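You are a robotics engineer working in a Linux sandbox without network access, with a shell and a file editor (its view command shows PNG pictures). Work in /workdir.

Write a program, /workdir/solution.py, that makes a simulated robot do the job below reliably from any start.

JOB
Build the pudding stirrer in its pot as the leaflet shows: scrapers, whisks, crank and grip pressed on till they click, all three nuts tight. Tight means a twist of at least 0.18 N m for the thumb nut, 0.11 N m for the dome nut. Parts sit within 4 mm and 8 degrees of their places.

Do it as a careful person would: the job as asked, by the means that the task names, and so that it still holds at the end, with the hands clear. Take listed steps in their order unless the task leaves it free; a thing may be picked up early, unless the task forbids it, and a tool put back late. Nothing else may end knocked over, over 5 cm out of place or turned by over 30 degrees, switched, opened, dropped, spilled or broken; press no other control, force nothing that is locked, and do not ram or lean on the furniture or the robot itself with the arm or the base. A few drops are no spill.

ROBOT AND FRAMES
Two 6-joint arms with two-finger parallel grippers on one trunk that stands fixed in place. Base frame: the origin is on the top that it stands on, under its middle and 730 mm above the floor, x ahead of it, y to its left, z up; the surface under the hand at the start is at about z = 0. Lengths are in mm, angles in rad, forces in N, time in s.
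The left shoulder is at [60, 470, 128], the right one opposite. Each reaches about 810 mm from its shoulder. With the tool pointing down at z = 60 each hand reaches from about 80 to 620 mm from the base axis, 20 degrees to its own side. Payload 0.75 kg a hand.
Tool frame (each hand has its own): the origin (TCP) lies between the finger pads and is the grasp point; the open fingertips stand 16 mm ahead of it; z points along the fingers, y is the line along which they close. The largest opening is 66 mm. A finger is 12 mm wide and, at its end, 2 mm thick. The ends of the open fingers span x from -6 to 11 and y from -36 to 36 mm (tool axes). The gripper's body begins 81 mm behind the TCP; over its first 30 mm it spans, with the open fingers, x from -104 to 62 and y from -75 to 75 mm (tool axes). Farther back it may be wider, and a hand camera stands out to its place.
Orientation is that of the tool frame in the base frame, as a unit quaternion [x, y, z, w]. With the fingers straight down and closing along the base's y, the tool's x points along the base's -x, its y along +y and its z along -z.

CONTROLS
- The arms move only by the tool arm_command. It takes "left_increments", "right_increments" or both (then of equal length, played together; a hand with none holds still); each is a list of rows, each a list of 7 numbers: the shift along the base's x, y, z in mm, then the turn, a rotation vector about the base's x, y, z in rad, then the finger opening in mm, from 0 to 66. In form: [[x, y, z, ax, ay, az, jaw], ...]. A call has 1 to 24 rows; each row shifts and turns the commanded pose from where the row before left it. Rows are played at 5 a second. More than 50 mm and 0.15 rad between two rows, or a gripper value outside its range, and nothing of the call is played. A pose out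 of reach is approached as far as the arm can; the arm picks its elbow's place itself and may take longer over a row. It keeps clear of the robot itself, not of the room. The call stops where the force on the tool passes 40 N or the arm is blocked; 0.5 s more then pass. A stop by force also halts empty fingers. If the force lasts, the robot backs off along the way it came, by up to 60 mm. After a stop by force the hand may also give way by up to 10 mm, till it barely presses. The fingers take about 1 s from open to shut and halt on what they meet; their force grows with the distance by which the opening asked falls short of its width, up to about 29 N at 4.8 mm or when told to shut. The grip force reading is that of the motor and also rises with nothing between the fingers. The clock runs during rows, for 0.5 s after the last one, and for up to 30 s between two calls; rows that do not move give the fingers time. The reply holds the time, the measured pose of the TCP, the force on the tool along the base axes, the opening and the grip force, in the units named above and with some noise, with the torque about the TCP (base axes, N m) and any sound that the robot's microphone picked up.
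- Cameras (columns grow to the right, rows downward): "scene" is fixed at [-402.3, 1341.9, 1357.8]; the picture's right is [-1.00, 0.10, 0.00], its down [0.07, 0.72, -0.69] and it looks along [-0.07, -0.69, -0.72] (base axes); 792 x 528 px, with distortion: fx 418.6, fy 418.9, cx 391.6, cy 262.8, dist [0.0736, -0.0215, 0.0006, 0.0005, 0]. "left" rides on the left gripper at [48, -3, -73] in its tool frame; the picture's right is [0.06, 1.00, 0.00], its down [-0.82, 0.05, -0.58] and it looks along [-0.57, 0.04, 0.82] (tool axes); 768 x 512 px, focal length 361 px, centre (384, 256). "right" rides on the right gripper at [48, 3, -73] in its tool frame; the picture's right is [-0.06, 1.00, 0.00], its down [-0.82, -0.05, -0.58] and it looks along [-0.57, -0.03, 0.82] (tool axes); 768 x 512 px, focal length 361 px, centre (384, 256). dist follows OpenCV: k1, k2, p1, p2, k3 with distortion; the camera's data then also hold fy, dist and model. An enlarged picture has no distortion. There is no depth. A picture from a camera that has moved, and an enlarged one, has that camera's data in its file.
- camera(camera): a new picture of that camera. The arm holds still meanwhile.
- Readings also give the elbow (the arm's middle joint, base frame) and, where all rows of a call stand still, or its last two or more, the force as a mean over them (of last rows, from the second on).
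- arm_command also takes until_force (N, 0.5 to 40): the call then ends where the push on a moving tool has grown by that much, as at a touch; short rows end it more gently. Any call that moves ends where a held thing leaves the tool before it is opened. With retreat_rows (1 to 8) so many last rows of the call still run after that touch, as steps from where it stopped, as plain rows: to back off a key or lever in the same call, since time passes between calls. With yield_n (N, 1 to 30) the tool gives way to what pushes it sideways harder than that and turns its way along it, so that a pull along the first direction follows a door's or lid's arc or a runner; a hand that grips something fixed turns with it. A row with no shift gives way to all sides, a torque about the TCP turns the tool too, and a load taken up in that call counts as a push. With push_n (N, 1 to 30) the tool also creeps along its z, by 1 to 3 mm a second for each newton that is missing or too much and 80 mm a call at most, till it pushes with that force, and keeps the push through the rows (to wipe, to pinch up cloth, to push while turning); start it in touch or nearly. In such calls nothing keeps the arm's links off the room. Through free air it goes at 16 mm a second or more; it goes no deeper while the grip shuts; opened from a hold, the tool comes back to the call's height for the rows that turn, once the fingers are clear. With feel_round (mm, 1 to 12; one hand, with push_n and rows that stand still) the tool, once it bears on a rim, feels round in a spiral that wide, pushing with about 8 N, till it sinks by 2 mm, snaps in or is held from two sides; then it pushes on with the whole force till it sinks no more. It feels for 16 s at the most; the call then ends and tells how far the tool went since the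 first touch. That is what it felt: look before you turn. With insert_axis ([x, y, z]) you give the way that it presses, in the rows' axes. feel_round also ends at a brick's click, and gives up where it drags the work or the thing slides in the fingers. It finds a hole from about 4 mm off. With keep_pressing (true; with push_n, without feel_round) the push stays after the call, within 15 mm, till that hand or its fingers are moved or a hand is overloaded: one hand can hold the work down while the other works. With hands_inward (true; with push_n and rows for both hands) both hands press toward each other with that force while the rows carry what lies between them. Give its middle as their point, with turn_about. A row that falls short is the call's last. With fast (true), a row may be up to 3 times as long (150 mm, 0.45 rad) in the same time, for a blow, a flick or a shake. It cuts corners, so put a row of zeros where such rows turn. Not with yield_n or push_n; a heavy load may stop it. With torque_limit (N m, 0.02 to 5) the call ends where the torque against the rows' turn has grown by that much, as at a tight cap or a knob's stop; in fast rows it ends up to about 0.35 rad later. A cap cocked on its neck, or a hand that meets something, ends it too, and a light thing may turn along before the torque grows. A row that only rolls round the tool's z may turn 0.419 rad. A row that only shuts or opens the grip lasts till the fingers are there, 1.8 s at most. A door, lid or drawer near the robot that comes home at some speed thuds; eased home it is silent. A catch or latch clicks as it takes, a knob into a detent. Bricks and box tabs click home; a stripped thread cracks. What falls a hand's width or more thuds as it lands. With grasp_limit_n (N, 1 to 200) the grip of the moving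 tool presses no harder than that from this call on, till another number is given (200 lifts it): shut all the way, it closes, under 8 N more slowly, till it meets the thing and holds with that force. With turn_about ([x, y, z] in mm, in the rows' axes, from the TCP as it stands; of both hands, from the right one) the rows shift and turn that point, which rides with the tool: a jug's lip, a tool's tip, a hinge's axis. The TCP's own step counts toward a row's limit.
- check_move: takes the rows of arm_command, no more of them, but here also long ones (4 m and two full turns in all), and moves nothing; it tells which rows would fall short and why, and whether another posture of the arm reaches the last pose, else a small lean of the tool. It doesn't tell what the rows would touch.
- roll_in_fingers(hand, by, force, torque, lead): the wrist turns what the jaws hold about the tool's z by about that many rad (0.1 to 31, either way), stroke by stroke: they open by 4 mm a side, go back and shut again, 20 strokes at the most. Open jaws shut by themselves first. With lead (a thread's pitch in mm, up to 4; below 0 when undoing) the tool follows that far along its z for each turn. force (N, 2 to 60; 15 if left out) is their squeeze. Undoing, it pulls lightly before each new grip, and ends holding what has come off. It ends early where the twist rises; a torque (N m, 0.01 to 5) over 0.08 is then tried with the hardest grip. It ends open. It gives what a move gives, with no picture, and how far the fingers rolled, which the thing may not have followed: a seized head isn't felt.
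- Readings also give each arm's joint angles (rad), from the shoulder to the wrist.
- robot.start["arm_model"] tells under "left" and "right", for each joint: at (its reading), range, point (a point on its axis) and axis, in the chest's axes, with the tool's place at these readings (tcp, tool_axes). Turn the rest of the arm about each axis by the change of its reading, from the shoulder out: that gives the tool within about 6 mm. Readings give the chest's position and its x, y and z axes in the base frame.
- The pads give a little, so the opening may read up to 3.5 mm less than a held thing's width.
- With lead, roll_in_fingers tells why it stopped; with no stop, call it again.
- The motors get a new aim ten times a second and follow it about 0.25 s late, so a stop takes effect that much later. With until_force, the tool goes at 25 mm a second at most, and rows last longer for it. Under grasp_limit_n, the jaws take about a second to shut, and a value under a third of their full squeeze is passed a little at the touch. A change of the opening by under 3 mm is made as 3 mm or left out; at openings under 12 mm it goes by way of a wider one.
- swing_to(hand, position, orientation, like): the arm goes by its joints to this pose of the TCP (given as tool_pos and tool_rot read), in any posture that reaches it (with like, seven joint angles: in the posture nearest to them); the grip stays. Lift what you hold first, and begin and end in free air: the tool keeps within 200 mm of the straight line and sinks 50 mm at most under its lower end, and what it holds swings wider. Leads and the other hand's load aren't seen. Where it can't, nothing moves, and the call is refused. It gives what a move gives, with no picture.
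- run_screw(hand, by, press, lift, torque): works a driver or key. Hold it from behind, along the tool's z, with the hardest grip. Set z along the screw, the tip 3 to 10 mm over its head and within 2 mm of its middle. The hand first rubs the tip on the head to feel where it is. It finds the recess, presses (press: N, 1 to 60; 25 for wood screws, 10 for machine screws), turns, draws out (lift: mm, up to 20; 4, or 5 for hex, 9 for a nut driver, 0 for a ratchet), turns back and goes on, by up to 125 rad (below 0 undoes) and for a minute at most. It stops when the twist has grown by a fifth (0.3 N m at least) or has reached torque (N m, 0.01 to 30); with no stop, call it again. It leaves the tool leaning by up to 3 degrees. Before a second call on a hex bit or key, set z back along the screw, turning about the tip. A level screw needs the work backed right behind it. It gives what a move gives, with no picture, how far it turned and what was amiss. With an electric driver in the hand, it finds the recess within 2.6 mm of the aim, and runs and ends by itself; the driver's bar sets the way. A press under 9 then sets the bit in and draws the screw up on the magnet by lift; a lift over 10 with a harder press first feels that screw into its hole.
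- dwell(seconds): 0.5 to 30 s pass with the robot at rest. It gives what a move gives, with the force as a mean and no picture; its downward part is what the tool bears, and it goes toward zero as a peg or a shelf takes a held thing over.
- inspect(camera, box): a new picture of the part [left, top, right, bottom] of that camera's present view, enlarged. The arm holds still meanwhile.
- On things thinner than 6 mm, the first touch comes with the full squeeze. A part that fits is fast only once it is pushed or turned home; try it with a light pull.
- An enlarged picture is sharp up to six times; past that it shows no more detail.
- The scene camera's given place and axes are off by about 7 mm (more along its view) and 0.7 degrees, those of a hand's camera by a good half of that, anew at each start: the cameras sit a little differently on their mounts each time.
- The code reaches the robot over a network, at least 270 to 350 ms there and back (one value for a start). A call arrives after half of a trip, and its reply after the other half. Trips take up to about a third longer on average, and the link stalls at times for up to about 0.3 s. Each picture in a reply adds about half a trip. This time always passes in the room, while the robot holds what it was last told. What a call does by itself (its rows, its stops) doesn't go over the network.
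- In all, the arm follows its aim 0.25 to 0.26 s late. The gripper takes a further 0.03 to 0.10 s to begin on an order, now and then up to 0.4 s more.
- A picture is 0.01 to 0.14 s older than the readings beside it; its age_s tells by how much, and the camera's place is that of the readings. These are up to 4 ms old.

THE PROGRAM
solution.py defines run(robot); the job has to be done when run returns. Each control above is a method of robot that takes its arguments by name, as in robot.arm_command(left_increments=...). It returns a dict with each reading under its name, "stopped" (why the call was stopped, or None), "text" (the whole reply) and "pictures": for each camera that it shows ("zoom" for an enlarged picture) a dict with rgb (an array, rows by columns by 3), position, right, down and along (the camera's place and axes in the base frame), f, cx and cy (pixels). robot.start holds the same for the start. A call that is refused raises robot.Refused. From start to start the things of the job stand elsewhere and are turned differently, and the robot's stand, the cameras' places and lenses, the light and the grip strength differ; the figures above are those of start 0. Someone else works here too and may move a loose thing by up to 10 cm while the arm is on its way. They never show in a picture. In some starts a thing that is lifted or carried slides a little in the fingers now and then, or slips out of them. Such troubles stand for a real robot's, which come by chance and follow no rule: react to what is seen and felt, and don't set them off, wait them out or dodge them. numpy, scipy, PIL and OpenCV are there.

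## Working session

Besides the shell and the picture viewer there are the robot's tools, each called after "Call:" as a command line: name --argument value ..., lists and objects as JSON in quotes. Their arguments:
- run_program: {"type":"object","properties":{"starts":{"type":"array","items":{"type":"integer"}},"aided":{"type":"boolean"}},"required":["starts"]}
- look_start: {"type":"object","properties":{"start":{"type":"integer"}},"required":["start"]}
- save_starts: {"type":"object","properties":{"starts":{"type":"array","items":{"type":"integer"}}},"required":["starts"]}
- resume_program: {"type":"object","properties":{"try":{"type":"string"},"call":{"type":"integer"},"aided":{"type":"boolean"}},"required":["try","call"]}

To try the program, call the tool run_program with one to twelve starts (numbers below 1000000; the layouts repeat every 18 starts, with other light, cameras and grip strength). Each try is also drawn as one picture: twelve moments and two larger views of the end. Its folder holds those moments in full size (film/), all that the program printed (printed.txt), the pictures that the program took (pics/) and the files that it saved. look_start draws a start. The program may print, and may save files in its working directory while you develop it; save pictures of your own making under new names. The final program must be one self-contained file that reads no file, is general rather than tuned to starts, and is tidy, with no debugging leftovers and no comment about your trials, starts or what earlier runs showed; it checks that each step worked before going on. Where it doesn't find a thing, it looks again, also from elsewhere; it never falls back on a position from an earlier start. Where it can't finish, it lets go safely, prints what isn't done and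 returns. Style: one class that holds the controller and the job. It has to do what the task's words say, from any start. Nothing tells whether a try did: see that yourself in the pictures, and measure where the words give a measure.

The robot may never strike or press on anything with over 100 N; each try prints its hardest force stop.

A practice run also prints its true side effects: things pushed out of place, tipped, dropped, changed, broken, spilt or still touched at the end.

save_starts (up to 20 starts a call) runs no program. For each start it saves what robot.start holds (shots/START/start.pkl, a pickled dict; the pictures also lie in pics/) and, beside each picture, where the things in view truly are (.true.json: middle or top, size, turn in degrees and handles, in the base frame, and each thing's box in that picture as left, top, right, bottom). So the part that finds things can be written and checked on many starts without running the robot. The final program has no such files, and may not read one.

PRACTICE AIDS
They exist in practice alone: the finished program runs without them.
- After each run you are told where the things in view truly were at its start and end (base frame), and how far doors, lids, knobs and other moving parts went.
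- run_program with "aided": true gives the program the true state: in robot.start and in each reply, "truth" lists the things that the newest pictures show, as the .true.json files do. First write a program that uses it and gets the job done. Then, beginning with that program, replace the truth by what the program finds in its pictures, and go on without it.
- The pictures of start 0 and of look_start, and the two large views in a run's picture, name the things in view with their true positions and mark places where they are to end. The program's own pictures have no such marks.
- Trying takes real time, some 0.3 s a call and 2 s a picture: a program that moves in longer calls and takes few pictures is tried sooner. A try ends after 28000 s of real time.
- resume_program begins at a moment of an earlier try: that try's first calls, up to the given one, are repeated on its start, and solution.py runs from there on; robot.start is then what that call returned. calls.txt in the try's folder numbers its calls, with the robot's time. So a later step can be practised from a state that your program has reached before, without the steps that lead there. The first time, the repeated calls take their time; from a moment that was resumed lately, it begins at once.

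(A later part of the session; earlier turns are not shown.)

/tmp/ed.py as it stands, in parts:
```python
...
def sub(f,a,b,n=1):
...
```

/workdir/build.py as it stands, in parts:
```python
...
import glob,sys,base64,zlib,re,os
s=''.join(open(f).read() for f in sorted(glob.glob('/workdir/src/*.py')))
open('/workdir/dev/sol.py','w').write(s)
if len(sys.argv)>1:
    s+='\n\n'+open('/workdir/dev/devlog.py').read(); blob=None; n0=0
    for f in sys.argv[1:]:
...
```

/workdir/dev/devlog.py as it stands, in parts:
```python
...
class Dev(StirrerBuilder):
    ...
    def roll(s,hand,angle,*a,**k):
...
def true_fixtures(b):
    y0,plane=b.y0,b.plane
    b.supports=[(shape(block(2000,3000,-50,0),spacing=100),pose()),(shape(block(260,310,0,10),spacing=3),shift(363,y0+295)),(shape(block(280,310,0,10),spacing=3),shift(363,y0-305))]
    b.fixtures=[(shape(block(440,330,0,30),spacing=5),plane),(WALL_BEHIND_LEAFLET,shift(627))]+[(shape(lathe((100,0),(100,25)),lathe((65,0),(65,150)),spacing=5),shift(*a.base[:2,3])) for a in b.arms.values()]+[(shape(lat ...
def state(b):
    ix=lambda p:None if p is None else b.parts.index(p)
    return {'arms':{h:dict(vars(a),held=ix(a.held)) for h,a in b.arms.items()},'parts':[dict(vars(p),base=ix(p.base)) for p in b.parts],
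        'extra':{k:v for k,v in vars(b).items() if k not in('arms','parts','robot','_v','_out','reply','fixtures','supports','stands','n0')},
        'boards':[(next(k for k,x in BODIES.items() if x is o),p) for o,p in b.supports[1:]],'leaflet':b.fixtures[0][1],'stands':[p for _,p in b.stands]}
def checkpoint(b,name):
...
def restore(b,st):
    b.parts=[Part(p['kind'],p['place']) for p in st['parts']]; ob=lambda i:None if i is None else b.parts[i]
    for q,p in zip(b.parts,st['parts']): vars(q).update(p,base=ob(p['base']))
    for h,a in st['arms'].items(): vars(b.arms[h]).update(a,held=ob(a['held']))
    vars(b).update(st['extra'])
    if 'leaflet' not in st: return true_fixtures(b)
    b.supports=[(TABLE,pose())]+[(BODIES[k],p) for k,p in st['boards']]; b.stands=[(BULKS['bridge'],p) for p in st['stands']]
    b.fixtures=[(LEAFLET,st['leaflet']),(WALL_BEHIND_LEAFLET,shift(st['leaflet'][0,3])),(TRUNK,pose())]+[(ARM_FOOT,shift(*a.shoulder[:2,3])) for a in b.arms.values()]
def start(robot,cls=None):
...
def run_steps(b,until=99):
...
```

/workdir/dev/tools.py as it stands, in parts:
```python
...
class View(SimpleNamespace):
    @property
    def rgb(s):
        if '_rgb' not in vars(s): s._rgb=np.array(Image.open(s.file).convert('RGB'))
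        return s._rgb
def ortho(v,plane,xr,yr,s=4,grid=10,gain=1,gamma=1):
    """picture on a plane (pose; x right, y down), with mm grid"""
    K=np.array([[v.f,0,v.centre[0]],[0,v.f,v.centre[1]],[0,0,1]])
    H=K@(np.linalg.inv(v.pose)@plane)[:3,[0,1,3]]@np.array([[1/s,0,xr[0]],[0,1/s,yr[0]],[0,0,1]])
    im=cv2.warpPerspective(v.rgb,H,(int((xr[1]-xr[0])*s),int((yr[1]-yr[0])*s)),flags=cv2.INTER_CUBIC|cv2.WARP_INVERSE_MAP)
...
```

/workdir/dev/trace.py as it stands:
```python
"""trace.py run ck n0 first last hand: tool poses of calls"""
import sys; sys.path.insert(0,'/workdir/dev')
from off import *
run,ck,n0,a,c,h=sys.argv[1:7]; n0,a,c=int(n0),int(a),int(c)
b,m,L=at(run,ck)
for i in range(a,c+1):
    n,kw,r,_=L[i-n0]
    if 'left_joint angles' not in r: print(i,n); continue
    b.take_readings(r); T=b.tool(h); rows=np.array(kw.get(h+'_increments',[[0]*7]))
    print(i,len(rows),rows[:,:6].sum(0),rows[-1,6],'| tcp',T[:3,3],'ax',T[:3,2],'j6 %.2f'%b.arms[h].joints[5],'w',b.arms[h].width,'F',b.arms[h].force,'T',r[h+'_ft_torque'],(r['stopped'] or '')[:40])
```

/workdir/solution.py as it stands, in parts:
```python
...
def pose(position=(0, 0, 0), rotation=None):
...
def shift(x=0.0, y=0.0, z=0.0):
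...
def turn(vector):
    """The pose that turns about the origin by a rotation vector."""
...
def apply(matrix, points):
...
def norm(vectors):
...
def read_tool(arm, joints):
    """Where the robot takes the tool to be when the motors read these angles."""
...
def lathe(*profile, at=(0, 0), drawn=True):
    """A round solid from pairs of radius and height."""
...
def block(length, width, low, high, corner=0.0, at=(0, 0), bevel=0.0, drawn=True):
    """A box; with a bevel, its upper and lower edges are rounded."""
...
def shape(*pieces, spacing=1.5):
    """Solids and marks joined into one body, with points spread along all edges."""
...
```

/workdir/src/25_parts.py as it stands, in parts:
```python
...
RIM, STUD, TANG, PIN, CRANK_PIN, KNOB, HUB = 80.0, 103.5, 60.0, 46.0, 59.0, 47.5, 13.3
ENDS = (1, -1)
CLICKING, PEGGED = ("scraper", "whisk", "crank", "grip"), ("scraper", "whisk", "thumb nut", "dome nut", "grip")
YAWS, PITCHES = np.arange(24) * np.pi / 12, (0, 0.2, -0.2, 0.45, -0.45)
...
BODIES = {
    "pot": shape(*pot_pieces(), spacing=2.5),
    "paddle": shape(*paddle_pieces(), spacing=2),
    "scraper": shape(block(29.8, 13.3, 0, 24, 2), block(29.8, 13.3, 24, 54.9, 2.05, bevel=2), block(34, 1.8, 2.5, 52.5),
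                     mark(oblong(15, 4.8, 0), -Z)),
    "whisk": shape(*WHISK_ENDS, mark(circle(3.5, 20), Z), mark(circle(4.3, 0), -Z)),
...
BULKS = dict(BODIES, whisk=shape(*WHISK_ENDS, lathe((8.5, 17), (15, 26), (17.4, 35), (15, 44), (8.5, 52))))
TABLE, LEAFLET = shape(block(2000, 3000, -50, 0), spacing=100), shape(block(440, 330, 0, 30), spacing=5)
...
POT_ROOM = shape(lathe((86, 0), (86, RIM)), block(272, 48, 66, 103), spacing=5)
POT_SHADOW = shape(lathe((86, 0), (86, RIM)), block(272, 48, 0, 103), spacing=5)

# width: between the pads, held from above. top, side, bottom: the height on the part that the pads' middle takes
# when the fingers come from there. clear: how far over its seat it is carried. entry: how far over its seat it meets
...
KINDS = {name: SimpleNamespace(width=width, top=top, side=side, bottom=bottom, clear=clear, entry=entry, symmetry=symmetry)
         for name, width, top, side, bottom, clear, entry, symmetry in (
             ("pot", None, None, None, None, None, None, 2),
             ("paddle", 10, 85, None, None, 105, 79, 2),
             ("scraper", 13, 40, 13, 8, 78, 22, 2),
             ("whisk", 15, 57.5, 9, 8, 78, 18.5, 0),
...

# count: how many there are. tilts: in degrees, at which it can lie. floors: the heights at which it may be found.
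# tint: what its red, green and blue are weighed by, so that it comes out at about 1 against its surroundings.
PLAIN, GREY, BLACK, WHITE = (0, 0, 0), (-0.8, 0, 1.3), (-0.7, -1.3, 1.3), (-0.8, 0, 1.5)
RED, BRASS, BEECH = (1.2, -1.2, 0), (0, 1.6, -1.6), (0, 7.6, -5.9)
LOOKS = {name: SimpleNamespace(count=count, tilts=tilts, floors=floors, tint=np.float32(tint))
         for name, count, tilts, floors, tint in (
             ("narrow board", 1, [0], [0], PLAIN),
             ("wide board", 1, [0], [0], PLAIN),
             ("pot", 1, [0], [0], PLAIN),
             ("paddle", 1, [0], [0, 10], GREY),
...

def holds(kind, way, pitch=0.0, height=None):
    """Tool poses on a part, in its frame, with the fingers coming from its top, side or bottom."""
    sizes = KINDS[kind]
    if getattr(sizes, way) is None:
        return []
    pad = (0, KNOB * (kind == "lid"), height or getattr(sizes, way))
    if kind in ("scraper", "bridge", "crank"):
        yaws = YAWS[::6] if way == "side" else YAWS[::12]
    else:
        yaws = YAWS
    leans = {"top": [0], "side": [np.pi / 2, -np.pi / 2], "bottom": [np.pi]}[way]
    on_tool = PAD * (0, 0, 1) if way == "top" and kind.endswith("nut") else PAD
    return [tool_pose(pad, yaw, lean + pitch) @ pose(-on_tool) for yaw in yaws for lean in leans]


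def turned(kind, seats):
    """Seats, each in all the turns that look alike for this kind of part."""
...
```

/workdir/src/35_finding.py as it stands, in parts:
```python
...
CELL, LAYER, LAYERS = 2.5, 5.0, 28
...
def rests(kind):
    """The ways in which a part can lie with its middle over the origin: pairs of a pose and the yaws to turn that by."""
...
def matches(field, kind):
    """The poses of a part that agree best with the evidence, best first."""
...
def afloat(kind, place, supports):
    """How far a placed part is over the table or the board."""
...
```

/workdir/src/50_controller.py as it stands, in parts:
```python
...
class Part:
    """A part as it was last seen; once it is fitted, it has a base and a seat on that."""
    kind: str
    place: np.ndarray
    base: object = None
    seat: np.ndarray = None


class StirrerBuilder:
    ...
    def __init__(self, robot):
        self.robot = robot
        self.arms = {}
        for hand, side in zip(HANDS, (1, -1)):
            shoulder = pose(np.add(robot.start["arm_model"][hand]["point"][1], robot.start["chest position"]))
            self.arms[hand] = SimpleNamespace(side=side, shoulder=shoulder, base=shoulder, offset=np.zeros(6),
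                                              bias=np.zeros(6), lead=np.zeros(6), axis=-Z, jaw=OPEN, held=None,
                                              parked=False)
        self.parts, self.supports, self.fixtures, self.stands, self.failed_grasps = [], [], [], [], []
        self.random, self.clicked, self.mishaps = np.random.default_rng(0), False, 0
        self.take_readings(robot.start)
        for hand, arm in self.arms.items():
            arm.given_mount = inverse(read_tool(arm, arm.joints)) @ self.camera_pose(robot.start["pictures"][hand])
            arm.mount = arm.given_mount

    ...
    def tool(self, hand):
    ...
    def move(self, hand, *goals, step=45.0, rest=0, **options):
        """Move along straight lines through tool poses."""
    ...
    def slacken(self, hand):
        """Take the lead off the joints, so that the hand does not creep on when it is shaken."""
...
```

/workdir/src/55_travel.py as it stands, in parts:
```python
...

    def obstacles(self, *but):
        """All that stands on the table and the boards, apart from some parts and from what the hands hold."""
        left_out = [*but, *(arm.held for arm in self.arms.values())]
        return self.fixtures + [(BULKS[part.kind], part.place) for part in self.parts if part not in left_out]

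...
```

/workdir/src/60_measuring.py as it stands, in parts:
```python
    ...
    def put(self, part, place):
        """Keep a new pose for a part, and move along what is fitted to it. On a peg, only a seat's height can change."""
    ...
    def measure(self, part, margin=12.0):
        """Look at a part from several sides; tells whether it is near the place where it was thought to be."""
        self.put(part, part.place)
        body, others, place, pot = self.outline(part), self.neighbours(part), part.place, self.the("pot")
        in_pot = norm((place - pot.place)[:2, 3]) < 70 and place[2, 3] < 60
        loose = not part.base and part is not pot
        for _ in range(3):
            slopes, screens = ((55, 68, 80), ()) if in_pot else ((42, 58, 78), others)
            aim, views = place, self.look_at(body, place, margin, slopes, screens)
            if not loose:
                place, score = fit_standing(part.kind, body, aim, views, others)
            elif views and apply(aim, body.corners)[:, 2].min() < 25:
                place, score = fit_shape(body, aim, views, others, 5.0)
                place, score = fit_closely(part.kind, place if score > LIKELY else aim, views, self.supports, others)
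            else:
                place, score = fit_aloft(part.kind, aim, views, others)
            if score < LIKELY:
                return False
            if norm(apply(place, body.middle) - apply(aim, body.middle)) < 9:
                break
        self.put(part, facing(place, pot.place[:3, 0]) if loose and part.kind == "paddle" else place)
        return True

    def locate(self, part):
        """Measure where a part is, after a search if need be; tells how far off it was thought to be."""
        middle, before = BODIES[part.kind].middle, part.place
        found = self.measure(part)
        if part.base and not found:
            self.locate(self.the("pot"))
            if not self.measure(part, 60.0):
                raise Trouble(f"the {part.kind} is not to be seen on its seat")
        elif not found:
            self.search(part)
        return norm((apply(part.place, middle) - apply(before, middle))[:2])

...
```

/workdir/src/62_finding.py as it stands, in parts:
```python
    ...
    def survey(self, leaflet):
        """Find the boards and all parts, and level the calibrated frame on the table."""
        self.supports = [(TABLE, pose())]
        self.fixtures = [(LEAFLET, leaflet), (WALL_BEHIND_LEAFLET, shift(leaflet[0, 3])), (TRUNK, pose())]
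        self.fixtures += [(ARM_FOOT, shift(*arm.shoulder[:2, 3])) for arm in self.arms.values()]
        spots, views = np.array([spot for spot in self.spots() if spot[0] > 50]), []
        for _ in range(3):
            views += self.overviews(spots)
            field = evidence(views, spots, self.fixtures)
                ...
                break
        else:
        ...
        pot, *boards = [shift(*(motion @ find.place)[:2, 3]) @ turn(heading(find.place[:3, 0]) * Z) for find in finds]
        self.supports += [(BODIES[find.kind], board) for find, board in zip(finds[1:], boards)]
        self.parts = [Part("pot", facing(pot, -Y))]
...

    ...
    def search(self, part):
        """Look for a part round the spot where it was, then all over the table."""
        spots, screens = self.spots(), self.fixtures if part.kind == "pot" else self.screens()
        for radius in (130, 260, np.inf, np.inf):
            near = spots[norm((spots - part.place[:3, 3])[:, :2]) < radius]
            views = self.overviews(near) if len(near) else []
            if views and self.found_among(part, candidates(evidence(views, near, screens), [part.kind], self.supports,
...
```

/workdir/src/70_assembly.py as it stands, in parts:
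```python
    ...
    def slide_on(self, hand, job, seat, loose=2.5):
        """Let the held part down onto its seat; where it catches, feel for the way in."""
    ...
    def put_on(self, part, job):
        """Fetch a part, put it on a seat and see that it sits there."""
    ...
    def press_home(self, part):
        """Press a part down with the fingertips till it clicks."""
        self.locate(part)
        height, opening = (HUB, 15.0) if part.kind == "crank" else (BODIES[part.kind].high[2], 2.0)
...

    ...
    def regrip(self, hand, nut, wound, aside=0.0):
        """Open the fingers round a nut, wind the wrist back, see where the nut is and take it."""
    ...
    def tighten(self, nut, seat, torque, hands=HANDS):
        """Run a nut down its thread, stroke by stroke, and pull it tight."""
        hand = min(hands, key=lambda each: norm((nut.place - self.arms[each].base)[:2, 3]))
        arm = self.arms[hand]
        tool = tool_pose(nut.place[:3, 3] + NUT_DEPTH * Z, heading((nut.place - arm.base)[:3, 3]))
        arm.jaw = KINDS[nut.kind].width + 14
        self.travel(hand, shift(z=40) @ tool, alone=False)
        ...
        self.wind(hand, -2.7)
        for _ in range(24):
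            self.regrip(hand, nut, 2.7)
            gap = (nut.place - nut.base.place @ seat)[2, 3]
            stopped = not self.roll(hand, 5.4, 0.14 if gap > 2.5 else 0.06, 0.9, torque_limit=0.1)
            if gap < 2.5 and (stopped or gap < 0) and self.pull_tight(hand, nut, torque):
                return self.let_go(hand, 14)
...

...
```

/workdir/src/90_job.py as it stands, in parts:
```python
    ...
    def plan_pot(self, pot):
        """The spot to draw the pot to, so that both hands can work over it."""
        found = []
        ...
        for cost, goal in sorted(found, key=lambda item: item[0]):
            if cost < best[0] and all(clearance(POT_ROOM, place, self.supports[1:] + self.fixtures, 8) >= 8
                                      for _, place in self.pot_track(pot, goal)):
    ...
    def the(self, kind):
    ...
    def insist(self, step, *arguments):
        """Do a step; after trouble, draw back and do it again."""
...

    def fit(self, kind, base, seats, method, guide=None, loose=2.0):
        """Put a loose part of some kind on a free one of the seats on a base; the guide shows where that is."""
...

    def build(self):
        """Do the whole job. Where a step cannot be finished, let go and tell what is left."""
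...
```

```bash
cd /workdir && cat src/35_finding.py
```

```text
# ---------------------------------------------------------------- finding shapes

CELL, LAYER, LAYERS = 2.5, 5.0, 28


def shown(view, points, screens, margin=25):
    """Which points a picture shows from steeply above, past the fingers and other screening bodies."""
    eye, pixels = view.pose[:3, 3], project(view, points)
    seen = ((pixels > margin) & (pixels < PICTURE - margin)).all(1) & (unit(eye - points)[:, 2] > 0.72)
    for body, place in (*view.fingers, *screens):
        back = inverse(place)
        seen[seen] = ~hidden_by(body, apply(back, points[seen]), apply(back, eye))
    return seen


def crests(tones, grain, spread):
    """A picture's edges, blurred a little. Each is a complex number: its strength, and twice the angle of its normal."""
    edges = ((cv2.Sobel(tones, -1, 1, 0, scale=1 / 8) + 1j * cv2.Sobel(tones, -1, 0, 1, scale=1 / 8)) ** 2).sum(2)
    strength, angle = np.abs(edges), np.angle(edges) / 2
    here, across = np.dstack(np.indices(edges.shape)[::-1]), np.dstack([np.cos(angle), np.sin(angle)])
    edges *= (strength > sample(strength, here + across)) & (strength > sample(strength, here - across))
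    return ndimage.gaussian_filter(2.2 * spread * edges / (strength + grain ** 2), spread)


def tints(view, pixels):
    """By how much some pixels are lighter than their surroundings, as logarithms of red, green and blue."""
    step = round(4 * view.f / FOCAL)
    if not hasattr(view, "around"):
        coarse = np.ascontiguousarray(view.rgb[step // 2::step, step // 2::step])
        view.around = cv2.medianBlur(coarse, 21).astype(np.float32)
    here = np.maximum(np.exp(sample(prepared(view), pixels)) - 20, 0)
    return np.log((here + 4) / (sample(view.around, pixels / step - 0.5) + 4))


def laid_flat(view, screens):
    """A picture laid flat on the table round the spot under the camera: its weight there, its edges and its tints."""
    half, eye = 160, view.pose[:3, 3]
    plane = pose((*(eye[:2] - half * CELL), 0)) @ np.diag([CELL / 2, CELL / 2, 1, 1])
    pixels = project(view, apply(plane, np.mgrid[:4 * half, :4 * half, :1].T[0])).clip(-9, 999)
    coarse = apply(plane, np.mgrid[:half // 2, :half // 2, :1].T.reshape(-1, 3) * 8 + (3, 3, 12))
    seen = ndimage.binary_erosion(shown(view, coarse, screens, 3).reshape(half // 2, -1))
    weight = (seen * unit(eye - coarse)[:, 2].reshape(seen.shape) ** 4).repeat(4, 0).repeat(4, 1).astype(np.float32)
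    edges = crests(sample(prepared(view), pixels), 1.5 * view.grain, 1.4)[::2, ::2]
    edges -= ndimage.gaussian_filter(edges * weight, 7) / (ndimage.gaussian_filter(weight, 7) + 0.001)
    return np.dstack([np.ones_like(weight), edges.real, edges.imag, tints(view, pixels[::2, ::2])]) * weight[..., None]


def evidence(views, spots, screens):
    """The level edges and the tints that pictures agree on round some spots, in fiftieths, for each layer of height."""
    low = spots[:, :2].min(0) - 40
    size = np.ceil((spots[:, :2].max(0) + 40 - low) / CELL).astype(int)
    flats, layers = [laid_flat(view, screens) for view in views], []
    for layer in range(LAYERS):
        sums = np.zeros((size[1], size[0], 6), np.float32)
        for flat, eye in zip(flats, (view.pose[:3, 3] for view in views)):
            scale = eye[2] / (eye[2] - layer * LAYER)
            warp = np.c_[scale * np.eye(2), scale * (low - eye[:2]) / CELL + len(flat) / 2]
            sums += cv2.warpAffine(flat, warp, tuple(size), flags=cv2.INTER_LINEAR | cv2.WARP_INVERSE_MAP)
        layers.append(np.round(50 * sums[..., 1:] / (sums[..., :1] + 0.15)).clip(-127, 127).astype(np.int8))
    return SimpleNamespace(low=low, views=views, screens=screens, layers=layers)


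def stencil(body, rest):
    """Evenly spread points on the edges that a resting body shows from above, and the headings of their normals."""
    view = SimpleNamespace(pose=shift(z=1500) @ turn(np.pi * X), f=1500.0, centre=PICTURE / 2, fingers=[])
    edges = seen_edges(body, rest, view, most=2000)
    order = np.argsort(np.arctan2(*edges.points[:, :2].T))
    shares = np.cumsum(edges.weights[order])
    count = int(np.clip(shares[-1] / 4, 30, 90))
    chosen = order[np.searchsorted(shares, (np.arange(count) + 0.5) / count * shares[-1])]
    return edges.points[chosen], -np.arctan2(edges.normals[chosen, 1], edges.normals[chosen, 0])


@lru_cache(maxsize=None)
def core(kind):
    """Some points well inside a part."""
    body = BODIES[kind]
    points = np.random.default_rng(0).uniform(body.low, body.high, (3000, 3))
    return points[np.argsort(-np.minimum(depth_inside(body, points), 2.5), kind="stable")[:24]]


def rests(kind):
    """The ways in which a part can lie with its middle over the origin: pairs of a pose and the yaws to turn that by."""
    body, symmetry = BULKS[kind], KINDS[kind].symmetry if kind in KINDS else 2
    for tilt, floor in product(LOOKS[kind].tilts, LOOKS[kind].floors):
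        period = 2 * np.pi if tilt % 180 else symmetry and 2 * np.pi / symmetry
        for roll in (0, np.pi / 2) if symmetry and tilt % 180 else (0,):
            tilted = turn(np.radians(tilt) * X) @ turn(roll * Z)
            yield (shift(*-apply(tilted, body.middle)[:2], floor - apply(tilted, body.corners)[:, 2].min()) @ tilted,
                   np.linspace(0, period, int(period * body.radius / 5.5) + 1, endpoint=False))


def matches(field, kind):
    """The poses of a part that agree best with the evidence, best first."""
    body, tint = BODIES[kind], LOOKS[kind].tint
    pad, (rows, columns) = int(body.radius / CELL) + 2, field.layers[0].shape[:2]

    @lru_cache(maxsize=None)
    def votes(layer, sector):
        values = (0.4 * np.clip(field.layers[layer][..., 2:] @ tint, -25, 50) if sector is None
                  else field.layers[layer][..., :2] @ np.float32(level(np.pi * sector / 6)[:2]))
        return np.pad(np.round(values).clip(-127, 127).astype(np.int8), pad)

    def mean_vote(points, sectors):
        total = np.zeros((rows, columns), np.int16)
        for (x, y, z), sector in zip(np.round(points / (CELL, CELL, LAYER)).astype(int), sectors):
            total += votes(min(z, LAYERS - 1), sector)[pad + y:pad + y + rows, pad + x:pad + x + columns]
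        return total / np.float32(len(points))

    best, which, places = np.zeros((rows, columns)), np.zeros((rows, columns), int), []
    for rest, yaws in rests(kind):
        outline, normals = stencil(body, rest)
        for yaw in yaws:
            score = (mean_vote(apply(turn(yaw * Z), outline), np.round((normals + yaw) * 12 / np.pi).astype(int) % 12)
                     + mean_vote(apply(turn(yaw * Z) @ rest, core(kind)), [None] * len(core(kind))))
            which[score > best] = len(places)
            best = np.maximum(best, score)
            places.append(turn(yaw * Z) @ rest)
    peaks = np.argwhere((best == ndimage.maximum_filter(best, 11)) & (best > 0))
    return [shift(*field.low + CELL * np.array([column, row])) @ places[which[row, column]]
            for row, column in peaks[np.argsort(-best[tuple(peaks.T)])[:100]]]


def sweep(body, guesses, views, others=()):
    """The best few of many guesses at a pose, each shifted sideways to where the pictures' edges agree most."""
    middles = np.array([apply(guess, body.middle) for guess in guesses])
    spot, steps = middles.mean(0), np.array(list(product(np.arange(-14, 15, 2), np.arange(-14, 15, 2), [0])))
    maps, offsets, found, best = [], [], [], []
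    for view in views:
        scale, centre = view.f / norm(spot - view.pose[:3, 3]), project(view, spot)
        span, step = 1.5 * (body.radius + norm(middles - spot).max() + 15) * scale, max(scale / 2, 1.0)
        window = centre + np.mgrid[-span:span:step, -span:span:step].T
        edges = crests(sample(prepared(view), window), view.grain * step ** 0.5, max(1.2 * scale / step, 1.2))
        edges *= ((window >= 0) & (window < PICTURE)).all(2)
        maps.append((np.dstack([edges.real, edges.imag]), step))
        offsets.append(project(view, spot + steps) - centre - window[0, 0])
    for guess in guesses:
        scores = np.zeros(len(steps))
        for view, (picture, step), offset in zip(views, maps, offsets):
            edges = seen_edges(body, guess, view, others, most=int(np.clip(4 * body.radius, 120, 350)))
            if len(edges.points) > 4:
                angles = 2 * np.arctan2(*edges.normals.T[::-1])
                weights = np.c_[np.cos(angles), np.sin(angles)] * edges.weights[:, None] / edges.weights.sum()
                scores += np.tensordot(sample(picture, (edges.pixels + offset[:, None]) / step), weights)
        found.append((scores.max(), pose(steps[scores.argmax()]) @ guess))
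    for _, guess in sorted(found, key=lambda item: -item[0]):
        if len(best) < 4 and all(np.abs(guess - other)[:3, :3].max() > 8 / max(body.radius, 23) for other in best):
            best.append(guess)
    return best


def fit_standing(kind, body, place, views, others):
    """Fit an upright part, with all that rides on it; where that is in doubt, it may have been turned further."""
    fits = [fit_shape(body, place, views, others, 5.0, STANDING)]
    if views and fits[0][1] < SURE:
        far = np.pi if kind == "crank" else 0.4 * bool(KINDS[kind].symmetry)
        turns = [place @ turn(yaw * Z) for yaw in np.arange(-far, far + 0.01, 2.5 / body.radius)]
        fits += [fit_shape(body, guess, views, others, 2.0, STANDING) for guess in sweep(body, turns, views, others)]
    return max(fits, key=lambda fit: fit[1])


def in_sight(body, place, views, others):
    """What a match counts for: less than 1 where other bodies would hide over half of a body's edges."""
    left, whole = (sum(seen_edges(body, place, view, each).weights.sum() for view in views) for each in (others, ()))
    return min(2 * left / max(whole, 1), 1)


def askew(kind, place, views, others, rises, most):
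    """The likeliest poses of a part that has come to rest tilted, higher or lower than it is placed."""
    body, twists = BODIES[kind], (0, 0.17, -0.17) if KINDS[kind].symmetry else (0,)
    tips = [angle * level(yaw) for angle in np.arange(0, most, 0.28)
            for yaw in np.linspace(0, 2 * np.pi, int(22 * np.sin(angle)) + 1, endpoint=False)]
    return sweep(body, [shift(z=rise) @ about(apply(place, body.middle), turn(tip) @ turn(twist * Z)) @ place
                        for tip, twist, rise in product(tips, twists, rises)], views, others)


def fit_aloft(kind, place, views, others):
    """Fit a part that has been let go of on other parts."""
    body = BODIES[kind]
    fits = [fit_shape(body, place, views, others, 5.0)]
    if views and fits[0][1] < SURE:
        fits += [fit_shape(body, guess, views, others, 2.5)
                 for guess in askew(kind, place, views, others, (0, 6, -6), 0.9)]
    return max(((place, match * in_sight(body, place, views, others)) for place, match in fits), key=lambda fit: fit[1])


def colour_score(kind, place, views):
    """How well the pictures show a part's colour where it is placed, up to 1."""
    inside = apply(place, core(kind))
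    return np.mean([np.clip(tints(view, project(view, inside)[None]) @ LOOKS[kind].tint, -0.5, 1) for view in views])


def overlaps(kind, place, others):
    """Whether a placed part would lie within one of some other placed bodies."""
    return any((depth_inside(body, apply(inverse(there) @ place, core(kind))) > -4).mean() > 0.2 for body, there in others)


def floor(supports, points):
    """The height of the table or board under each of some points."""
    points = points * (1, 1, 0) + 2 * Z
    return np.max([np.where(depth_inside(body, apply(inverse(place), points)) > 0, body.high[2], 0.0)
                   for body, place in supports], axis=0)


def afloat(kind, place, supports):
    """How far a placed part is over the table or the board."""
    points = apply(place, BULKS[kind].corners)
    return (points[:, 2] - floor(supports, points)).min()


def fit_resting(kind, guess, views, supports, others):
    """Fit a loose part. Its match is that of its edges, as far as others leave them in sight; its score also
    counts its colour and how it is borne."""
    place, match = fit_shape(BODIES[kind], guess, views, others, 3.5, RESTING)
    match *= in_sight(BODIES[kind], place, views, others) if others else 1
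    unborne = abs(afloat(kind, place, supports)) - (12 if kind == "bridge" else 4)
    score = match + 0.4 * colour_score(kind, place, views) - np.clip(0.04 * unborne, 0, 0.2)
    return SimpleNamespace(kind=kind, place=place, match=match, score=score)


def fit_loose(kind, place, views, supports, others=()):
    """Fit a part that may lie otherwise than guessed; of a whisk, just one of the dark ends may have been matched."""
    def best(guesses):
        return max((fit_resting(kind, guess, views, supports, others) for guess in guesses), key=lambda find: find.score)

    spot = apply(place, BODIES[kind].middle)
    if len(LOOKS[kind].tilts) == 1:
        return best([place] + [place @ turn(np.pi / 2 * Z)] * (kind == "paddle"))
    lying = [shift(*spot[:2]) @ turn(yaw * Z) @ rest for rest, yaws in rests(kind) for yaw in yaws]
    find = best([place, about(spot, turn(np.pi * Z)) @ place, *sweep(BODIES[kind], lying, views)])
    if kind == "whisk" and find.match < SURE and abs(find.place[2, 2]) < 0.5:
        return best([find.place, find.place @ shift(z=45), find.place @ shift(z=-45),
                     *(about(apply(find.place, end * Z), turn(np.pi * Z)) @ find.place for end in (10, 55))])
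    return find


def slot_score(place, views):
    """A scraper's ends look alike but for the slot: whether the pictures show that where it is placed."""
    points = apply(place, np.outer((-11, -10, 10, 11, -4, -2, 2, 4), X))
    reds = [sample(prepared(view), project(view, points)[None])[0, :, 0] for view in views
            if unit(place[:3, 3] - view.pose[:3, 3]) @ place[:3, 2] > 0.25]
    return np.clip(np.mean([red[:4] - red[4:] for red in reds]) - 0.09, -0.08, 0.1) if reds else 0.0


def fit_closely(kind, place, views, supports, others):
    """Fit a loose part to enlarged pictures; it may also lie end for end, or askew on something."""
    finds, tilts = [fit_loose(kind, place, views, supports, others)], LOOKS[kind].tilts
    flips = [np.radians(tilt) for tilt in tilts if tilt % 180 == 0 and len(tilts) > 1]
    for flip, tip in product(flips, (0 * Z, 0.4 * Z, -0.4 * Z, 0.25 * X, -0.25 * X)):
        guess = finds[0].place @ about(BODIES[kind].middle, turn(flip * Y) @ turn(tip))
        finds.append(fit_resting(kind, guess, views, supports, others))
    find = max(finds, key=lambda find: find.score)
    if flips and find.match < SURE and colour_score(kind, find.place, views) > 0.15:
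        finds += [fit_resting(kind, guess, views, supports, others)
                  for guess in askew(kind, find.place, views, others, (0, 4), np.pi)]
    find = max(finds, key=lambda find: find.score + 0.01 * find.place[:3, 2] @ place[:3, 2]
               + (slot_score(find.place, views) if kind == "scraper" else 0))
    return find.place, min(find.match, 0.3 + 2 * colour_score(kind, find.place, views)) if flips else find.match


def candidates(field, kinds, supports, others=()):
    """Where parts of some kinds may lie, apart from each other and from some placed bodies; best first."""
    finds, kept = [], []
    for kind in kinds:
        places = [place for place in matches(field, kind) if not overlaps(kind, place, others)]
        for place in places[:9 if len(LOOKS[kind].tilts) > 1 else 4]:
            middle = apply(place, BODIES[kind].middle)
            views = sorted((view for view in field.views if shown(view, middle[None], field.screens)[0]),
                           key=lambda view: norm(view.pose[:3, 3] - middle))[:8 if kind in BOARDS else 4]
            finds += [fit_loose(kind, place, views, supports)] if views else []
    for find in sorted(finds, key=lambda find: -find.score):
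        if not overlaps(find.kind, find.place, [*others, *((BULKS[each.kind], each.place) for each in kept)]):
            kept.append(find)
    return kept


def levelling(feet):
    """The motion that brings some points of a nearly level plane to z = 0."""
    slope_x, slope_y, height = np.linalg.lstsq(np.c_[feet[:, :2], np.ones(len(feet))], feet[:, 2], rcond=None)[0]
    return swing((-slope_x, -slope_y, 1), Z) @ shift(z=-height)


def facing(place, direction):
    """Of the two poses of a part that looks the same after half a turn, the one whose x is nearer to a direction."""
    return place if place[:3, 0] @ direction > 0 else place @ turn(np.pi * Z)
```

```bash
cd /workdir && cat > /tmp/e4.py <<'EOF'
import sys,re; sys.path.insert(0,'/tmp')
from ed import sub
f='src/25_parts.py'
sub(f,'''POT_SHADOW = shape(lathe((86, 0), (86, RIM)), block(272, 48, 0, 103), spacing=5)
''','''POT_SHADOW = shape(lathe((86, 0), (86, RIM)), block(272, 48, 0, 103), spacing=5)
POT_TOPS = (shape(lathe((86, 0), (86, RIM + 2)), spacing=5), shape(block(170, 32, 0, RIM + 12), spacing=5))
''')
sub(f,'''# count: how many there are. tilts: in degrees, at which it can lie. floors: the heights at which it may be found.
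''','''# count: how many there are. tilts: in degrees, at which it can lie.
''')
s=open('/workdir/'+f).read()
a=s.index('LOOKS = {'); b=s.index('def holds(')
s=s[:a]+'''LOOKS = {name: SimpleNamespace(count=count, tilts=tilts, tint=np.float32(tint))
         for name, count, tilts, tint in (
             ("narrow board", 1, [0], PLAIN),
             ("wide board", 1, [0], PLAIN),
             ("pot", 1, [0], PLAIN),
             ("paddle", 1, [0], GREY),
             ("bridge", 1, [0], PLAIN),
             ("lid", 2, [0], PLAIN),
             ("crank", 1, [0], GREY),
             ("scraper", 2, [0, 90, 180], RED),
             ("thumb nut", 2, [0, 90], BRASS),
             ("bush", 1, [0, 90, 180], WHITE),
             ("dome nut", 1, [0, 90, 180], BLACK),
             ("whisk", 2, [0, 90, 108], BLACK),
             ("grip", 1, [0, 86], BEECH))}


'''+s[b:]
open('/workdir/'+f,'w').write(s)
f='src/35_finding.py'
sub(f,'''def rests(kind):
    """The ways in which a part can lie with its middle over the origin: pairs of a pose and the yaws to turn that by."""
    body, symmetry = BULKS[kind], KINDS[kind].symmetry if kind in KINDS else 2
    for tilt, floor in product(LOOKS[kind].tilts, LOOKS[kind].floors):
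''','''def rests(kind, supports):
    """The ways in which a part can lie with its middle over the origin: pairs of a pose and the yaws to turn it by."""
    body, symmetry = BULKS[kind], KINDS[kind].symmetry if kind in KINDS else 2
    heights = {0} if kind == "pot" else {round(support.high[2]) for support, _ in supports}
    for tilt, height in product(LOOKS[kind].tilts, sorted(heights | {BRIDGE_STAND * (kind == "bridge")})):
''')
sub(f,'''            yield (shift(*-apply(tilted, body.middle)[:2], floor - apply''','''            yield (shift(*-apply(tilted, body.middle)[:2], height - apply''')
sub(f,'def matches(field, kind):','def matches(field, kind, supports):')
sub(f,'for rest, yaws in rests(kind):\n        outline','for rest, yaws in rests(kind, supports):\n        outline')
sub(f,'''    lying = [shift(*spot[:2]) @ turn(yaw * Z) @ rest for rest, yaws in rests(kind) for yaw in yaws]
''','''    lying = [shift(*spot[:2]) @ turn(yaw * Z) @ rest for rest, yaws in rests(kind, supports) for yaw in yaws
             if abs(apply(rest, BODIES[kind].middle)[2] - spot[2]) < 45]
''')
sub(f,'matches(field, kind) if','matches(field, kind, supports) if')
sub(f,'CELL, LAYER, LAYERS = 2.5, 5.0, 28','CELL, LAYER, LAYERS = 2.5, 5.0, 28\nBRIDGE_STAND = 18')
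sub(f,'''"""The height of the table or board under each of some points."""''','''"""The height of the support under each of some points."""''')
sub(f,'''"""How far a placed part is over the table or the board."""''','''"""How far a placed part is over its supports."""''')
f='src/50_controller.py'
sub(f,'''    """A part as it was last seen; once it is fitted, it has a base and a seat on that."""''','''    """A part as it was last seen; once it is put on, it has a base and a seat on that."""''')
sub(f,'''    seat: np.ndarray = None
''','''    seat: np.ndarray = None
    done: bool = False
''')
sub(f,'self.parts, self.supports, self.fixtures,','self.parts, self.grounds, self.fixtures,')
f='src/55_travel.py'
sub(f,'''    def obstacles(self, *but):
''','''    @property
    def supports(self):
        """What loose parts can lie on: the table, the boards and, once both lids are on, the pot."""
        covered = sum(part.kind == "lid" and part.done for part in self.parts) == 2
        return self.grounds + [(top, self.the("pot").place) for top in POT_TOPS if covered]

    def obstacles(self, *but):
''')
f='src/60_measuring.py'
sub(f,'''            elif views and apply(aim, body.corners)[:, 2].min() < 25:
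''','''            elif views and (apply(aim, body.corners)[:, 2].min() < 25 or abs(afloat(part.kind, aim, self.supports)) < 3):
''')
sub(f,'''            if not self.measure(part, 60.0):
                raise''','''            if not self.measure(part, 60.0):
                part.base = part.base if part.done else None
                raise''')
f='src/62_finding.py'
sub(f,'self.supports = [(TABLE, pose())]','self.grounds = [(TABLE, pose())]')
sub(f,'self.supports += [','self.grounds += [')
sub(f,'''        """Look for a part round the spot where it was, then all over the table."""
        spots, screens = self.spots(), self.fixtures if part.kind == "pot" else self.screens()
        for radius in (130, 260, np.inf, np.inf):
            near = spots[norm((spots - part.place[:3, 3])[:, :2]) < radius]
''','''        """Look for a part round the spot where it was, then all over the table; beside the pot, and on it."""
        spots = self.spots()
        spots[:, 2] += floor(self.supports, spots)
        for radius, beside in ((130, True), (130, False), (260, True), (np.inf, True), (np.inf, False)):
            screens = self.screens() if beside and part.kind != "pot" else self.fixtures
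            near = spots[norm((spots - part.place[:3, 3])[:, :2]) < radius]
''')
f='src/70_assembly.py'
sub(f,'''        """Press a part down with the fingertips till it clicks."""
''','''        """Press a part down with the fingertips till it clicks, unless it has done so."""
        if self.clicked:
            return
''')
sub(f,'''        for _ in range(24):
            self.regrip(hand, nut, 2.7)
            gap = (nut.place - nut.base.place @ seat)[2, 3]
            stopped = not self.roll(hand, 5.4, 0.14 if gap > 2.5 else 0.06, 0.9, torque_limit=0.1)
''','''        for stroke in range(24):
            self.regrip(hand, nut, 2.7)
            gap, height = (nut.place - nut.base.place @ seat)[2, 3], self.tool(hand)[2, 3]
            if stroke == 0 and gap > 4:
                self.roll(hand, 0.0, sink=2.0)
            stopped = not self.roll(hand, 5.4, 0.14 if gap > 2.5 else 0.06, 0.9, torque_limit=0.1)
            risen = self.tool(hand)[2, 3] - height
            if risen > 1.2 and gap > 4:
                self.move(hand, shift(z=-risen - 1) @ self.tool(hand), step=1, until_force=8)
                self.slacken(hand)
''')
sub(f,'''        """Run a nut down its thread, stroke by stroke, and pull it tight."""
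''','''        """Run a nut down its thread, stroke by stroke, and pull it tight.

        Till the thread has caught, the nut would rise with the hand, so that bears down a little.
        """
''')
f='src/90_job.py'
sub(f,'self.supports[1:] + self.fixtures','self.grounds[1:] + self.fixtures')
s=open('/workdir/'+f).read()
a=s.index('    def fit(self'); b=s.index('    def build(self')
s=s[:a]+'''    def install(self, part, job):
        """Put a part on its seat, unless it is there already, and make it fast."""
        if not part.base:
            self.put_on(part, job)
        if job.fasten:
            job.fasten(part)
        part.done = True

    def fit(self, kind, base, seats, method, fasten=None, guide=None, loose=2.0):
        """Fit a part of some kind to a free one of the seats on a base.

        The guide shows where that is; loose is how far over its seat the part may rest till it is made fast.
        """
        middle = BODIES[kind].middle
        taken = [apply(part.seat, middle) for part in self.parts if part.kind == kind and part.done]
        seats = [seat for seat in seats if all(norm(apply(seat, middle) - spot) > 25 for spot in taken)]
        part = max((part for part in self.parts if part.kind == kind and not part.done), key=lambda each: each.place[2, 3])
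        job = SimpleNamespace(base=base, seats=seats, method=method, fasten=fasten, guide=guide or base, loose=loose)
        self.insist(self.install, part, job)

    def steps(self):
        """The steps of the job in the leaflet's order, each with its name."""
        pot, paddle, bridge, crank, grip = map(self.the, ("pot", "paddle", "bridge", "crank", "grip"))
        tangs = turned("scraper", [shift(TANG * end, 0, 5) for end in ENDS])
        pins = turned("whisk", [shift(0, PIN * end, 5) for end in ENDS])
        studs = turned("thumb nut", [shift(STUD * end, 0, RIM + 12) for end in ENDS])
        halves = [turn(angle * Z) @ shift(0, 1, 74.5) for angle in (0, np.pi)]
        yield "pot", lambda: self.insist(self.draw_pot, pot, self.plan_pot(pot))
        yield "paddle", lambda: self.fit("paddle", pot, [shift(z=4.5)], self.stand_in_pot, loose=3.0)
        for _ in ENDS:
            yield "scraper", lambda: self.fit("scraper", paddle, tangs, self.clip_on, self.press_home, loose=14.0)
        for _ in ENDS:
            yield "whisk", lambda: self.fit("whisk", paddle, pins, self.clip_on, self.press_home, loose=11.0)
        yield "bridge", lambda: self.fit("bridge", pot, turned("bridge", [shift(z=RIM)]), self.slide_on)
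        yield "bush", lambda: (self.insist(self.locate, paddle),
                               self.fit("bush", bridge, turned("bush", [shift(z=1)]), self.centre_shaft, guide=pot))
        for _ in ENDS:
            yield "thumb nut", lambda: self.fit("thumb nut", pot, studs, self.thread_on, self.tighten_thumb_nut, loose=10.0)
        yield "lid", lambda: (self.insist(self.locate, pot), self.insist(self.locate, paddle),
                              self.fit("lid", pot, halves, self.lay_on_rim))
        yield "lid", lambda: self.fit("lid", pot, halves, self.lay_on_rim)
        yield "crank", lambda: self.fit("crank", paddle, [shift(z=97.2)], lambda *at: self.slide_on(*at, 4.5),
                                        self.press_home, pot, 5.0)
        yield "dome nut", lambda: self.fit("dome nut", crank, turned("dome nut", [shift(z=HUB)]), self.thread_on,
                                           self.tighten_dome_nut, loose=12.0)
        yield "grip", lambda: self.fit("grip", crank, turned("grip", [shift(CRANK_PIN, 0, 7.8)]), self.clip_on,
                                       self.press_home, loose=16.0)
        yield "crank's turn", lambda: self.insist(self.square_crank, pot, crank, grip)

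'''+s[b:]
open('/workdir/'+f,'w').write(s)
sub('src/25_parts.py','''CLICKING, PEGGED = ("scraper", "whisk", "crank", "grip"), ("scraper", "whisk", "thumb nut", "dome nut", "grip")''','''PEGGED = ("scraper", "whisk", "thumb nut", "dome nut", "grip")''')
f='dev/devlog.py'
sub(f,"    b.supports=[(shape(block(2000","    b.grounds=[(shape(block(2000")
sub(f,"'fixtures','supports',","'fixtures','grounds',")
sub(f,"for o,p in b.supports[1:]]","for o,p in b.grounds[1:]]")
sub(f,"b.supports=[(TABLE","b.grounds=[(TABLE")
sub(f,"vars(q).update(p,base=ob(p['base']))","vars(q).update(p,base=ob(p['base']),done=p.get('done',p['base'] is not None))")
EOF
python3 /tmp/e4.py; grep -n "CLICKING\|\.floors" src/*; cat > dev/t28.py <<'EOF'
def run(robot):
    b=start(robot); nut=b.the('dome nut'); crank=b.the('crank')
    for a in b.arms.values(): a.jaw=a.width; a.lead=np.zeros(6); a.parked=False; a.axis=read_tool(a,a.joints)[:3,2]
    nut.base,nut.seat=crank,shift(z=HUB+8); b.put(nut,crank.place@nut.seat)
    run_steps(b)
EOF
python3 build.py dev/t28.py ck=runs/048_start1000/ck_s13.pkl; sed -i 's/^N0=.*/N0=1270/' solution.py; grep -n "^1270\|^ *1270" runs/048_start1000/calls.txt | cut -c1-200
```

```text
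resume runs/048_start1000 call 1157
1270:1270 2702.0 s arm_command
```

Call:
resume_program --try "048_start1000" --call 1270 --aided true

```text
start 1000: the program ran to its end; ended at 3460 s after 347 calls; force stops 0; side effects: none; picture: runs/049_start1000/film.png
truly, at the start (base frame, mm): stirring pot middle [365.0, -35.0, 52.0], turned -90.0 degrees; stirrer paddle middle [435.0, 240.0, 71.0], turned -45.0 degrees; half lid middle [420.0, -324.0, 22.0], turned 0.0 degrees; half lid middle [420.0, -422.0, 22.0], turned 0.0 degrees; wooden bridge middle [365.0, -240.0, 24.0], turned 0.0 degrees; shaft bush middle [216.0, -454.0, 21.0], turned 47.0 degrees; pot scraper middle [168.0, 180.0, 7.0], turned -149.0 degrees; whisk cage middle [281.0, 281.0, 27.0], turned -144.0 degrees; thumb nut middle [330.0, 180.0, 17.0], turned -90.0 degrees; pot scraper middle [257.0, 409.0, 13.0], turned 16.0 degrees; whisk cage middle [200.0, 408.0, 17.0], turned 179.0 degrees; thumb nut middle [276.0, 215.0, 17.0], turned 69.0 degrees; stirrer crank middle [295.0, -338.0, 27.0], turned -90.0 degrees; wooden grip middle [345.0, -528.0, 12.0], turned 168.0 degrees; bridge board middle [365.0, -340.0, 9.0], turned -90.0 degrees; paddle board middle [365.0, 260.0, 5.0], turned -90.0 degrees
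truly, at the end (base frame, mm): stirring pot middle [200.0, -11.0, 52.0], turned -88.0 degrees; stirrer paddle middle [202.0, -11.0, 66.0], turned -90.0 degrees; half lid middle [147.0, -14.0, 86.0], turned 92.0 degrees; half lid middle [252.0, -9.0, 86.0], turned -87.0 degrees; wooden bridge middle [201.0, -11.0, 86.0], turned 92.0 degrees; shaft bush middle [201.0, -11.0, 92.0], turned 128.0 degrees; pot scraper middle [202.0, -71.0, 38.0], turned -90.0 degrees; thumb nut middle [195.0, 93.0, 99.0], turned -139.0 degrees; thumb nut middle [204.0, -115.0, 99.0], turned 148.0 degrees; stirrer crank middle [202.0, -39.0, 119.0], turned -90.0 degrees; dome nut middle [202.0, -11.0, 127.0], turned -49.0 degrees; wooden grip middle [202.0, -70.0, 132.0], turned -114.0 degrees; bridge board middle [365.0, -340.0, 9.0], turned -90.0 degrees; paddle board middle [365.0, 260.0, 5.0], turned -90.0 degrees
```

```bash
cd /workdir && grep -v "fit \|wind" runs/049_start1000/out.txt | cut -c1-220 | head -40
```

```text
[1270 2702s] CHECKPOINT s13 call 1270
[1270 2702s] === STEP 13 dome nut
[1297 2763s] TROUBLE the dome nut is not to be seen on its seat ['install', 'tighten_dome_nut', 'locate']
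[1298 2767s]   draw_back -> None  
[1334 2856s]     close dome nut [25, 26, 27] 0.72 at [244.09 -38.71 104.02] d [ 0.   -0.05  0.02] col 0.49 tilt 179.4 yaw -1.8
[1334 2856s]   search dome nut -> None  
[1335 2856s]   permits right T[247.3 -35.6 111. ] -> True  
[1336 2856s]   permits right T[245.3 -34.3 111. ] -> True  
[1336 2856s]   choose_grasp dome nut . -> (right,T[245.3 -34.3 111. ],35.60) lean 1 
[1344 2878s]   settle right T[245.3 -34.3 111. ] [ 4.5  0.  11. ] -> 1.03  
[1345 2879s]   take_hold right dome nut -> None w 24.6 span 25.6 
[1347 2881s]   plan_hand_over right . -> (T[360.  0. 190.],T[-0. -0. 18.5],44)  
[1361 2914s]   settle left T[359.8 26.3 189.5] [ 4.5  0.  11. ] -> 0.76  
[1362 2915s]   take_hold left dome nut -> None w 24.8 span 25.6 
[1367 2923s]   fetch dome nut . -> (left,T[ 0.  0. 13.3]) lean 0 13s
[1375 2941s]   settle left T[198.7 -12.5 151.6] [ 0.97 -0.1  18.96] -> 0.12  
[1378 2945s]   lower left T[198.2 -11.7 116.7] -> 7.28 [-0.43  2.49  7.28] ['stopped in row 2 (left hand): the force on the tool changed by as much as w'] 
[1394 2982s]   sits_right dome nut T[196.1 -11.3 116.4] 12.00 -> True [-0.08  0.31  8.63] 
[1412 3021s]   settle right T[203.4 -78.9 134.3] [ 4.5  0.  11. ] -> 0.85  
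[1425 3046s]   settle left T[196.1 -9.9 143.5] [ 4.5  0.  11. ] 0.80 0.80 4 -> 0.93  
[1430 3058s]   roll left 5.40 True tw 0.01 j6 -2.69 [196.47  -9.9  143.04] []
[1437 3071s]   settle left T[195.8 -10. 142.6] [ 4.5  0.  11. ] 0.80 0.80 4 -> 0.68  
[1441 3085s]   roll left 5.40 True tw 0.05 j6 -2.69 [196.07  -9.52 139.51] []
[1450 3100s]   settle left T[196.1 -10. 141.6] [ 4.5  0.  11. ] 0.80 0.80 4 -> 0.74  
[1454 3113s]   roll left 5.40 True tw 0.03 j6 -2.70 [196.34 -10.12 138.85] []
[1463 3128s]   settle left T[195.7 -10.1 140.6] [ 4.5  0.  11. ] 0.80 0.80 4 -> 0.62  
[1467 3140s]   roll left 5.40 True tw 0.08 j6 -2.70 [196.3   -9.63 143.06] []
[1472 3149s]   settle left T[196.1 -9.9 139.1] [ 4.5  0.  11. ] 0.80 0.80 4 -> 0.46  
[1476 3161s]   roll left 5.40 True tw 0.02 j6 -2.70 [196.14  -9.78 140.52] []
[1485 3190s]   roll left 5.40 True tw 0.02 j6 -2.70 [196.8  -10.11 136.94] []
[1494 3220s]   roll left 5.40 False tw -0.08 j6 -2.48 [197.42  -9.85 137.03] ['stopped in row 16 (left hand): the torque grew by the amount asked; the com']
[1500 3230s]   settle left T[198.9 -6.8 136.3] [ 4.5  0.  11. ] 0.80 0.80 4 -> 0.53  
[1503 3233s]   roll left 0.03 True tw 0.14 j6 1.98 [198.92  -6.84 135.98] []
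[1504 3234s]   roll left 0.03 True tw 0.15 j6 1.96 [199.76  -6.57 135.97] []
[1505 3236s]   roll left 0.03 True tw 0.17 j6 1.92 [200.19  -6.53 135.82] []
[1506 3237s]   roll left 0.03 True tw 0.20 j6 1.90 [200.21  -6.58 135.86] []
[1507 3238s]   roll left 0.03 True tw 0.19 j6 1.87 [200.3   -6.69 135.8 ] []
[1508 3239s]   roll left 0.03 True tw 0.19 j6 1.84 [200.31  -6.77 135.66] []
[1509 3240s]   roll left 0.03 True tw 0.25 j6 1.81 [200.27  -6.75 135.82] []
[1510 3241s]   roll left 0.03 True tw 0.26 j6 1.78 [200.36  -6.71 135.79] []
```

```bash
cd /workdir && sed -n '/STEP 7/,/STEP 8/p' runs/048_start1005/out.txt | grep -v "fit \|close " | cut -c1-200 | head -30;  python3 dev/trace.py runs/048_start1005 s7 0 528 537 right | cut -c1-230
```

```text
[489 1071s] === STEP 7 bush
[510 1114s]   permits right T[ 230.3 -304.2  39. ] -> True  
[511 1114s]   permits right T[ 229.3 -303.7  38.9] -> True  
[511 1114s]   choose_grasp bush . -> (right,T[ 229.3 -303.7  38.9],52.00) lean 0 
[517 1133s]   settle right T[ 229.3 -303.7  38.9] [ 4.5  0.  11. ] -> 0.32  
[518 1135s]   take_hold right bush -> None w 29.6 span 32.0 
[520 1137s]   fetch bush . -> (right,T[0. 0. 1.]) lean 0 
[531 1160s]   settle right T[195.1 32.9 159. ] [ 4.16 -0.08 26.66] -> 1.26  
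[535 1165s]   lower right T[195.1 28.8 104.4] -> 0.57 [ 0.1  -1.34  0.57] [] 
[536 1167s] TROUBLE something is in the way of the right hand ['put_on', 'centre_shaft', 'settle']
[537 1172s]   draw_back -> None  
[543 1186s]   fetch bush . -> (right,T[0. 0. 1.]) lean 0 
[553 1210s]   settle right T[195.2 32.8 158.9] [ 4.95 -0.14 26.41] -> 0.52  
[555 1213s]   lower right T[195.  28.9 104.3] -> -3.12 [ 0.22 -0.6  -3.12] [] 
[557 1217s]   settle right T[195.2 35.4 123.9] -> 1.21  
[560 1222s]   lower right T[195.1 31.5 82.3] -> -0.20 [ 0.35 -1.32 -0.2 ] ['stopped in row 1 (right hand): the force on the tool changed by as much as '] 
[570 1248s]   sits_right bush T[195.1 31.5 82.3] 2.00 -> True [-0.02 -0.37 -0.3 ] 
[570 1248s] done 115s real, cpu 109
[570 1248s] CHECKPOINT s8 call 570
[570 1248s] === STEP 8 thumb nut
528 6 [-0.44 -0.15 -0.26 -0.   -0.   -0.  ] 0.0 | tcp [196.99  32.72 158.48] ax [ 0.  0. -1.] j6 -0.15 w 29.6 F [-1.1 -4.1  0.5] T [0.06, 0.04, 0.02] 
529 6 [-0.38  0.03  0.11  0.   -0.    0.  ] 0.0 | tcp [195.87  32.23 158.93] ax [-0.    0.01 -1.  ] j6 -0.15 w 29.6 F [1.1 3.6 4. ] T [-0.17, 0.11, 0.02] 
530 6 [-0.13  0.11  0.01 -0.   -0.    0.  ] 0.0 | tcp [196.13  33.89 159.89] ax [ 0.  0. -1.] j6 -0.15 w 29.6 F [1.4 2.2 4.4] T [-0.16, 0.14, 0.04] 
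531 6 [-0.15 -0.15 -0.12 -0.   -0.    0.  ] 0.0 | tcp [195.7   32.02 156.21] ax [-0.   -0.01 -1.  ] j6 -0.16 w 29.6 F [-2.  -8.  -1.7] T [0.08, 0.09, 0.0] 
532 inspect
533 7 [ -1.06  -0.09 -17.06   0.02  -0.01  -0.01] 0.0 | tcp [195.78  32.81 151.84] ax [ 0.   -0.01 -1.  ] j6 -0.16 w 29.6 F [-0.5 -1.  -1.6] T [0.21, -0.1, 0.03] stopped in row 3 (right hand): the force
534 6 [ -2.17  -0.18 -18.28   0.02  -0.    -0.01] 0.0 | tcp [195.9   33.23 147.  ] ax [ 0. -0. -1.] j6 -0.16 w 29.6 F [ 4.  11.4  3. ] T [-0.17, -0.05, 0.02] stopped in row 2 (right hand): the force
535 5 [ -2.29  -0.62 -13.48   0.01  -0.    -0.01] 0.0 | tcp [195.05  31.26 131.64] ax [ 0.01  0.01 -1.  ] j6 -0.15 w 29.6 F [ 6.4 16.4  2.3] T [-0.2, 0.1, 0.03] 
536 6 [ 1.75  3.81 -9.95 -0.02  0.    0.  ] 0.0 | tcp [195.32  34.67 141.51] ax [ 0.02  0.03 -1.  ] j6 -0.14 w 29.6 F [-1.7 -7.3  8.7] T [-0.04, 0.02, 0.01] 
537 18 [  82.48 -434.58  152.04    0.03    0.04   -1.23] 0.0 | tcp [ 268.58 -398.8   292.1 ] ax [ 0.04 -0.   -1.  ] j6 0.10 w 29.6 F [4.7 1.3 4.9] T [0.06, 0.06, 0.04] 
```

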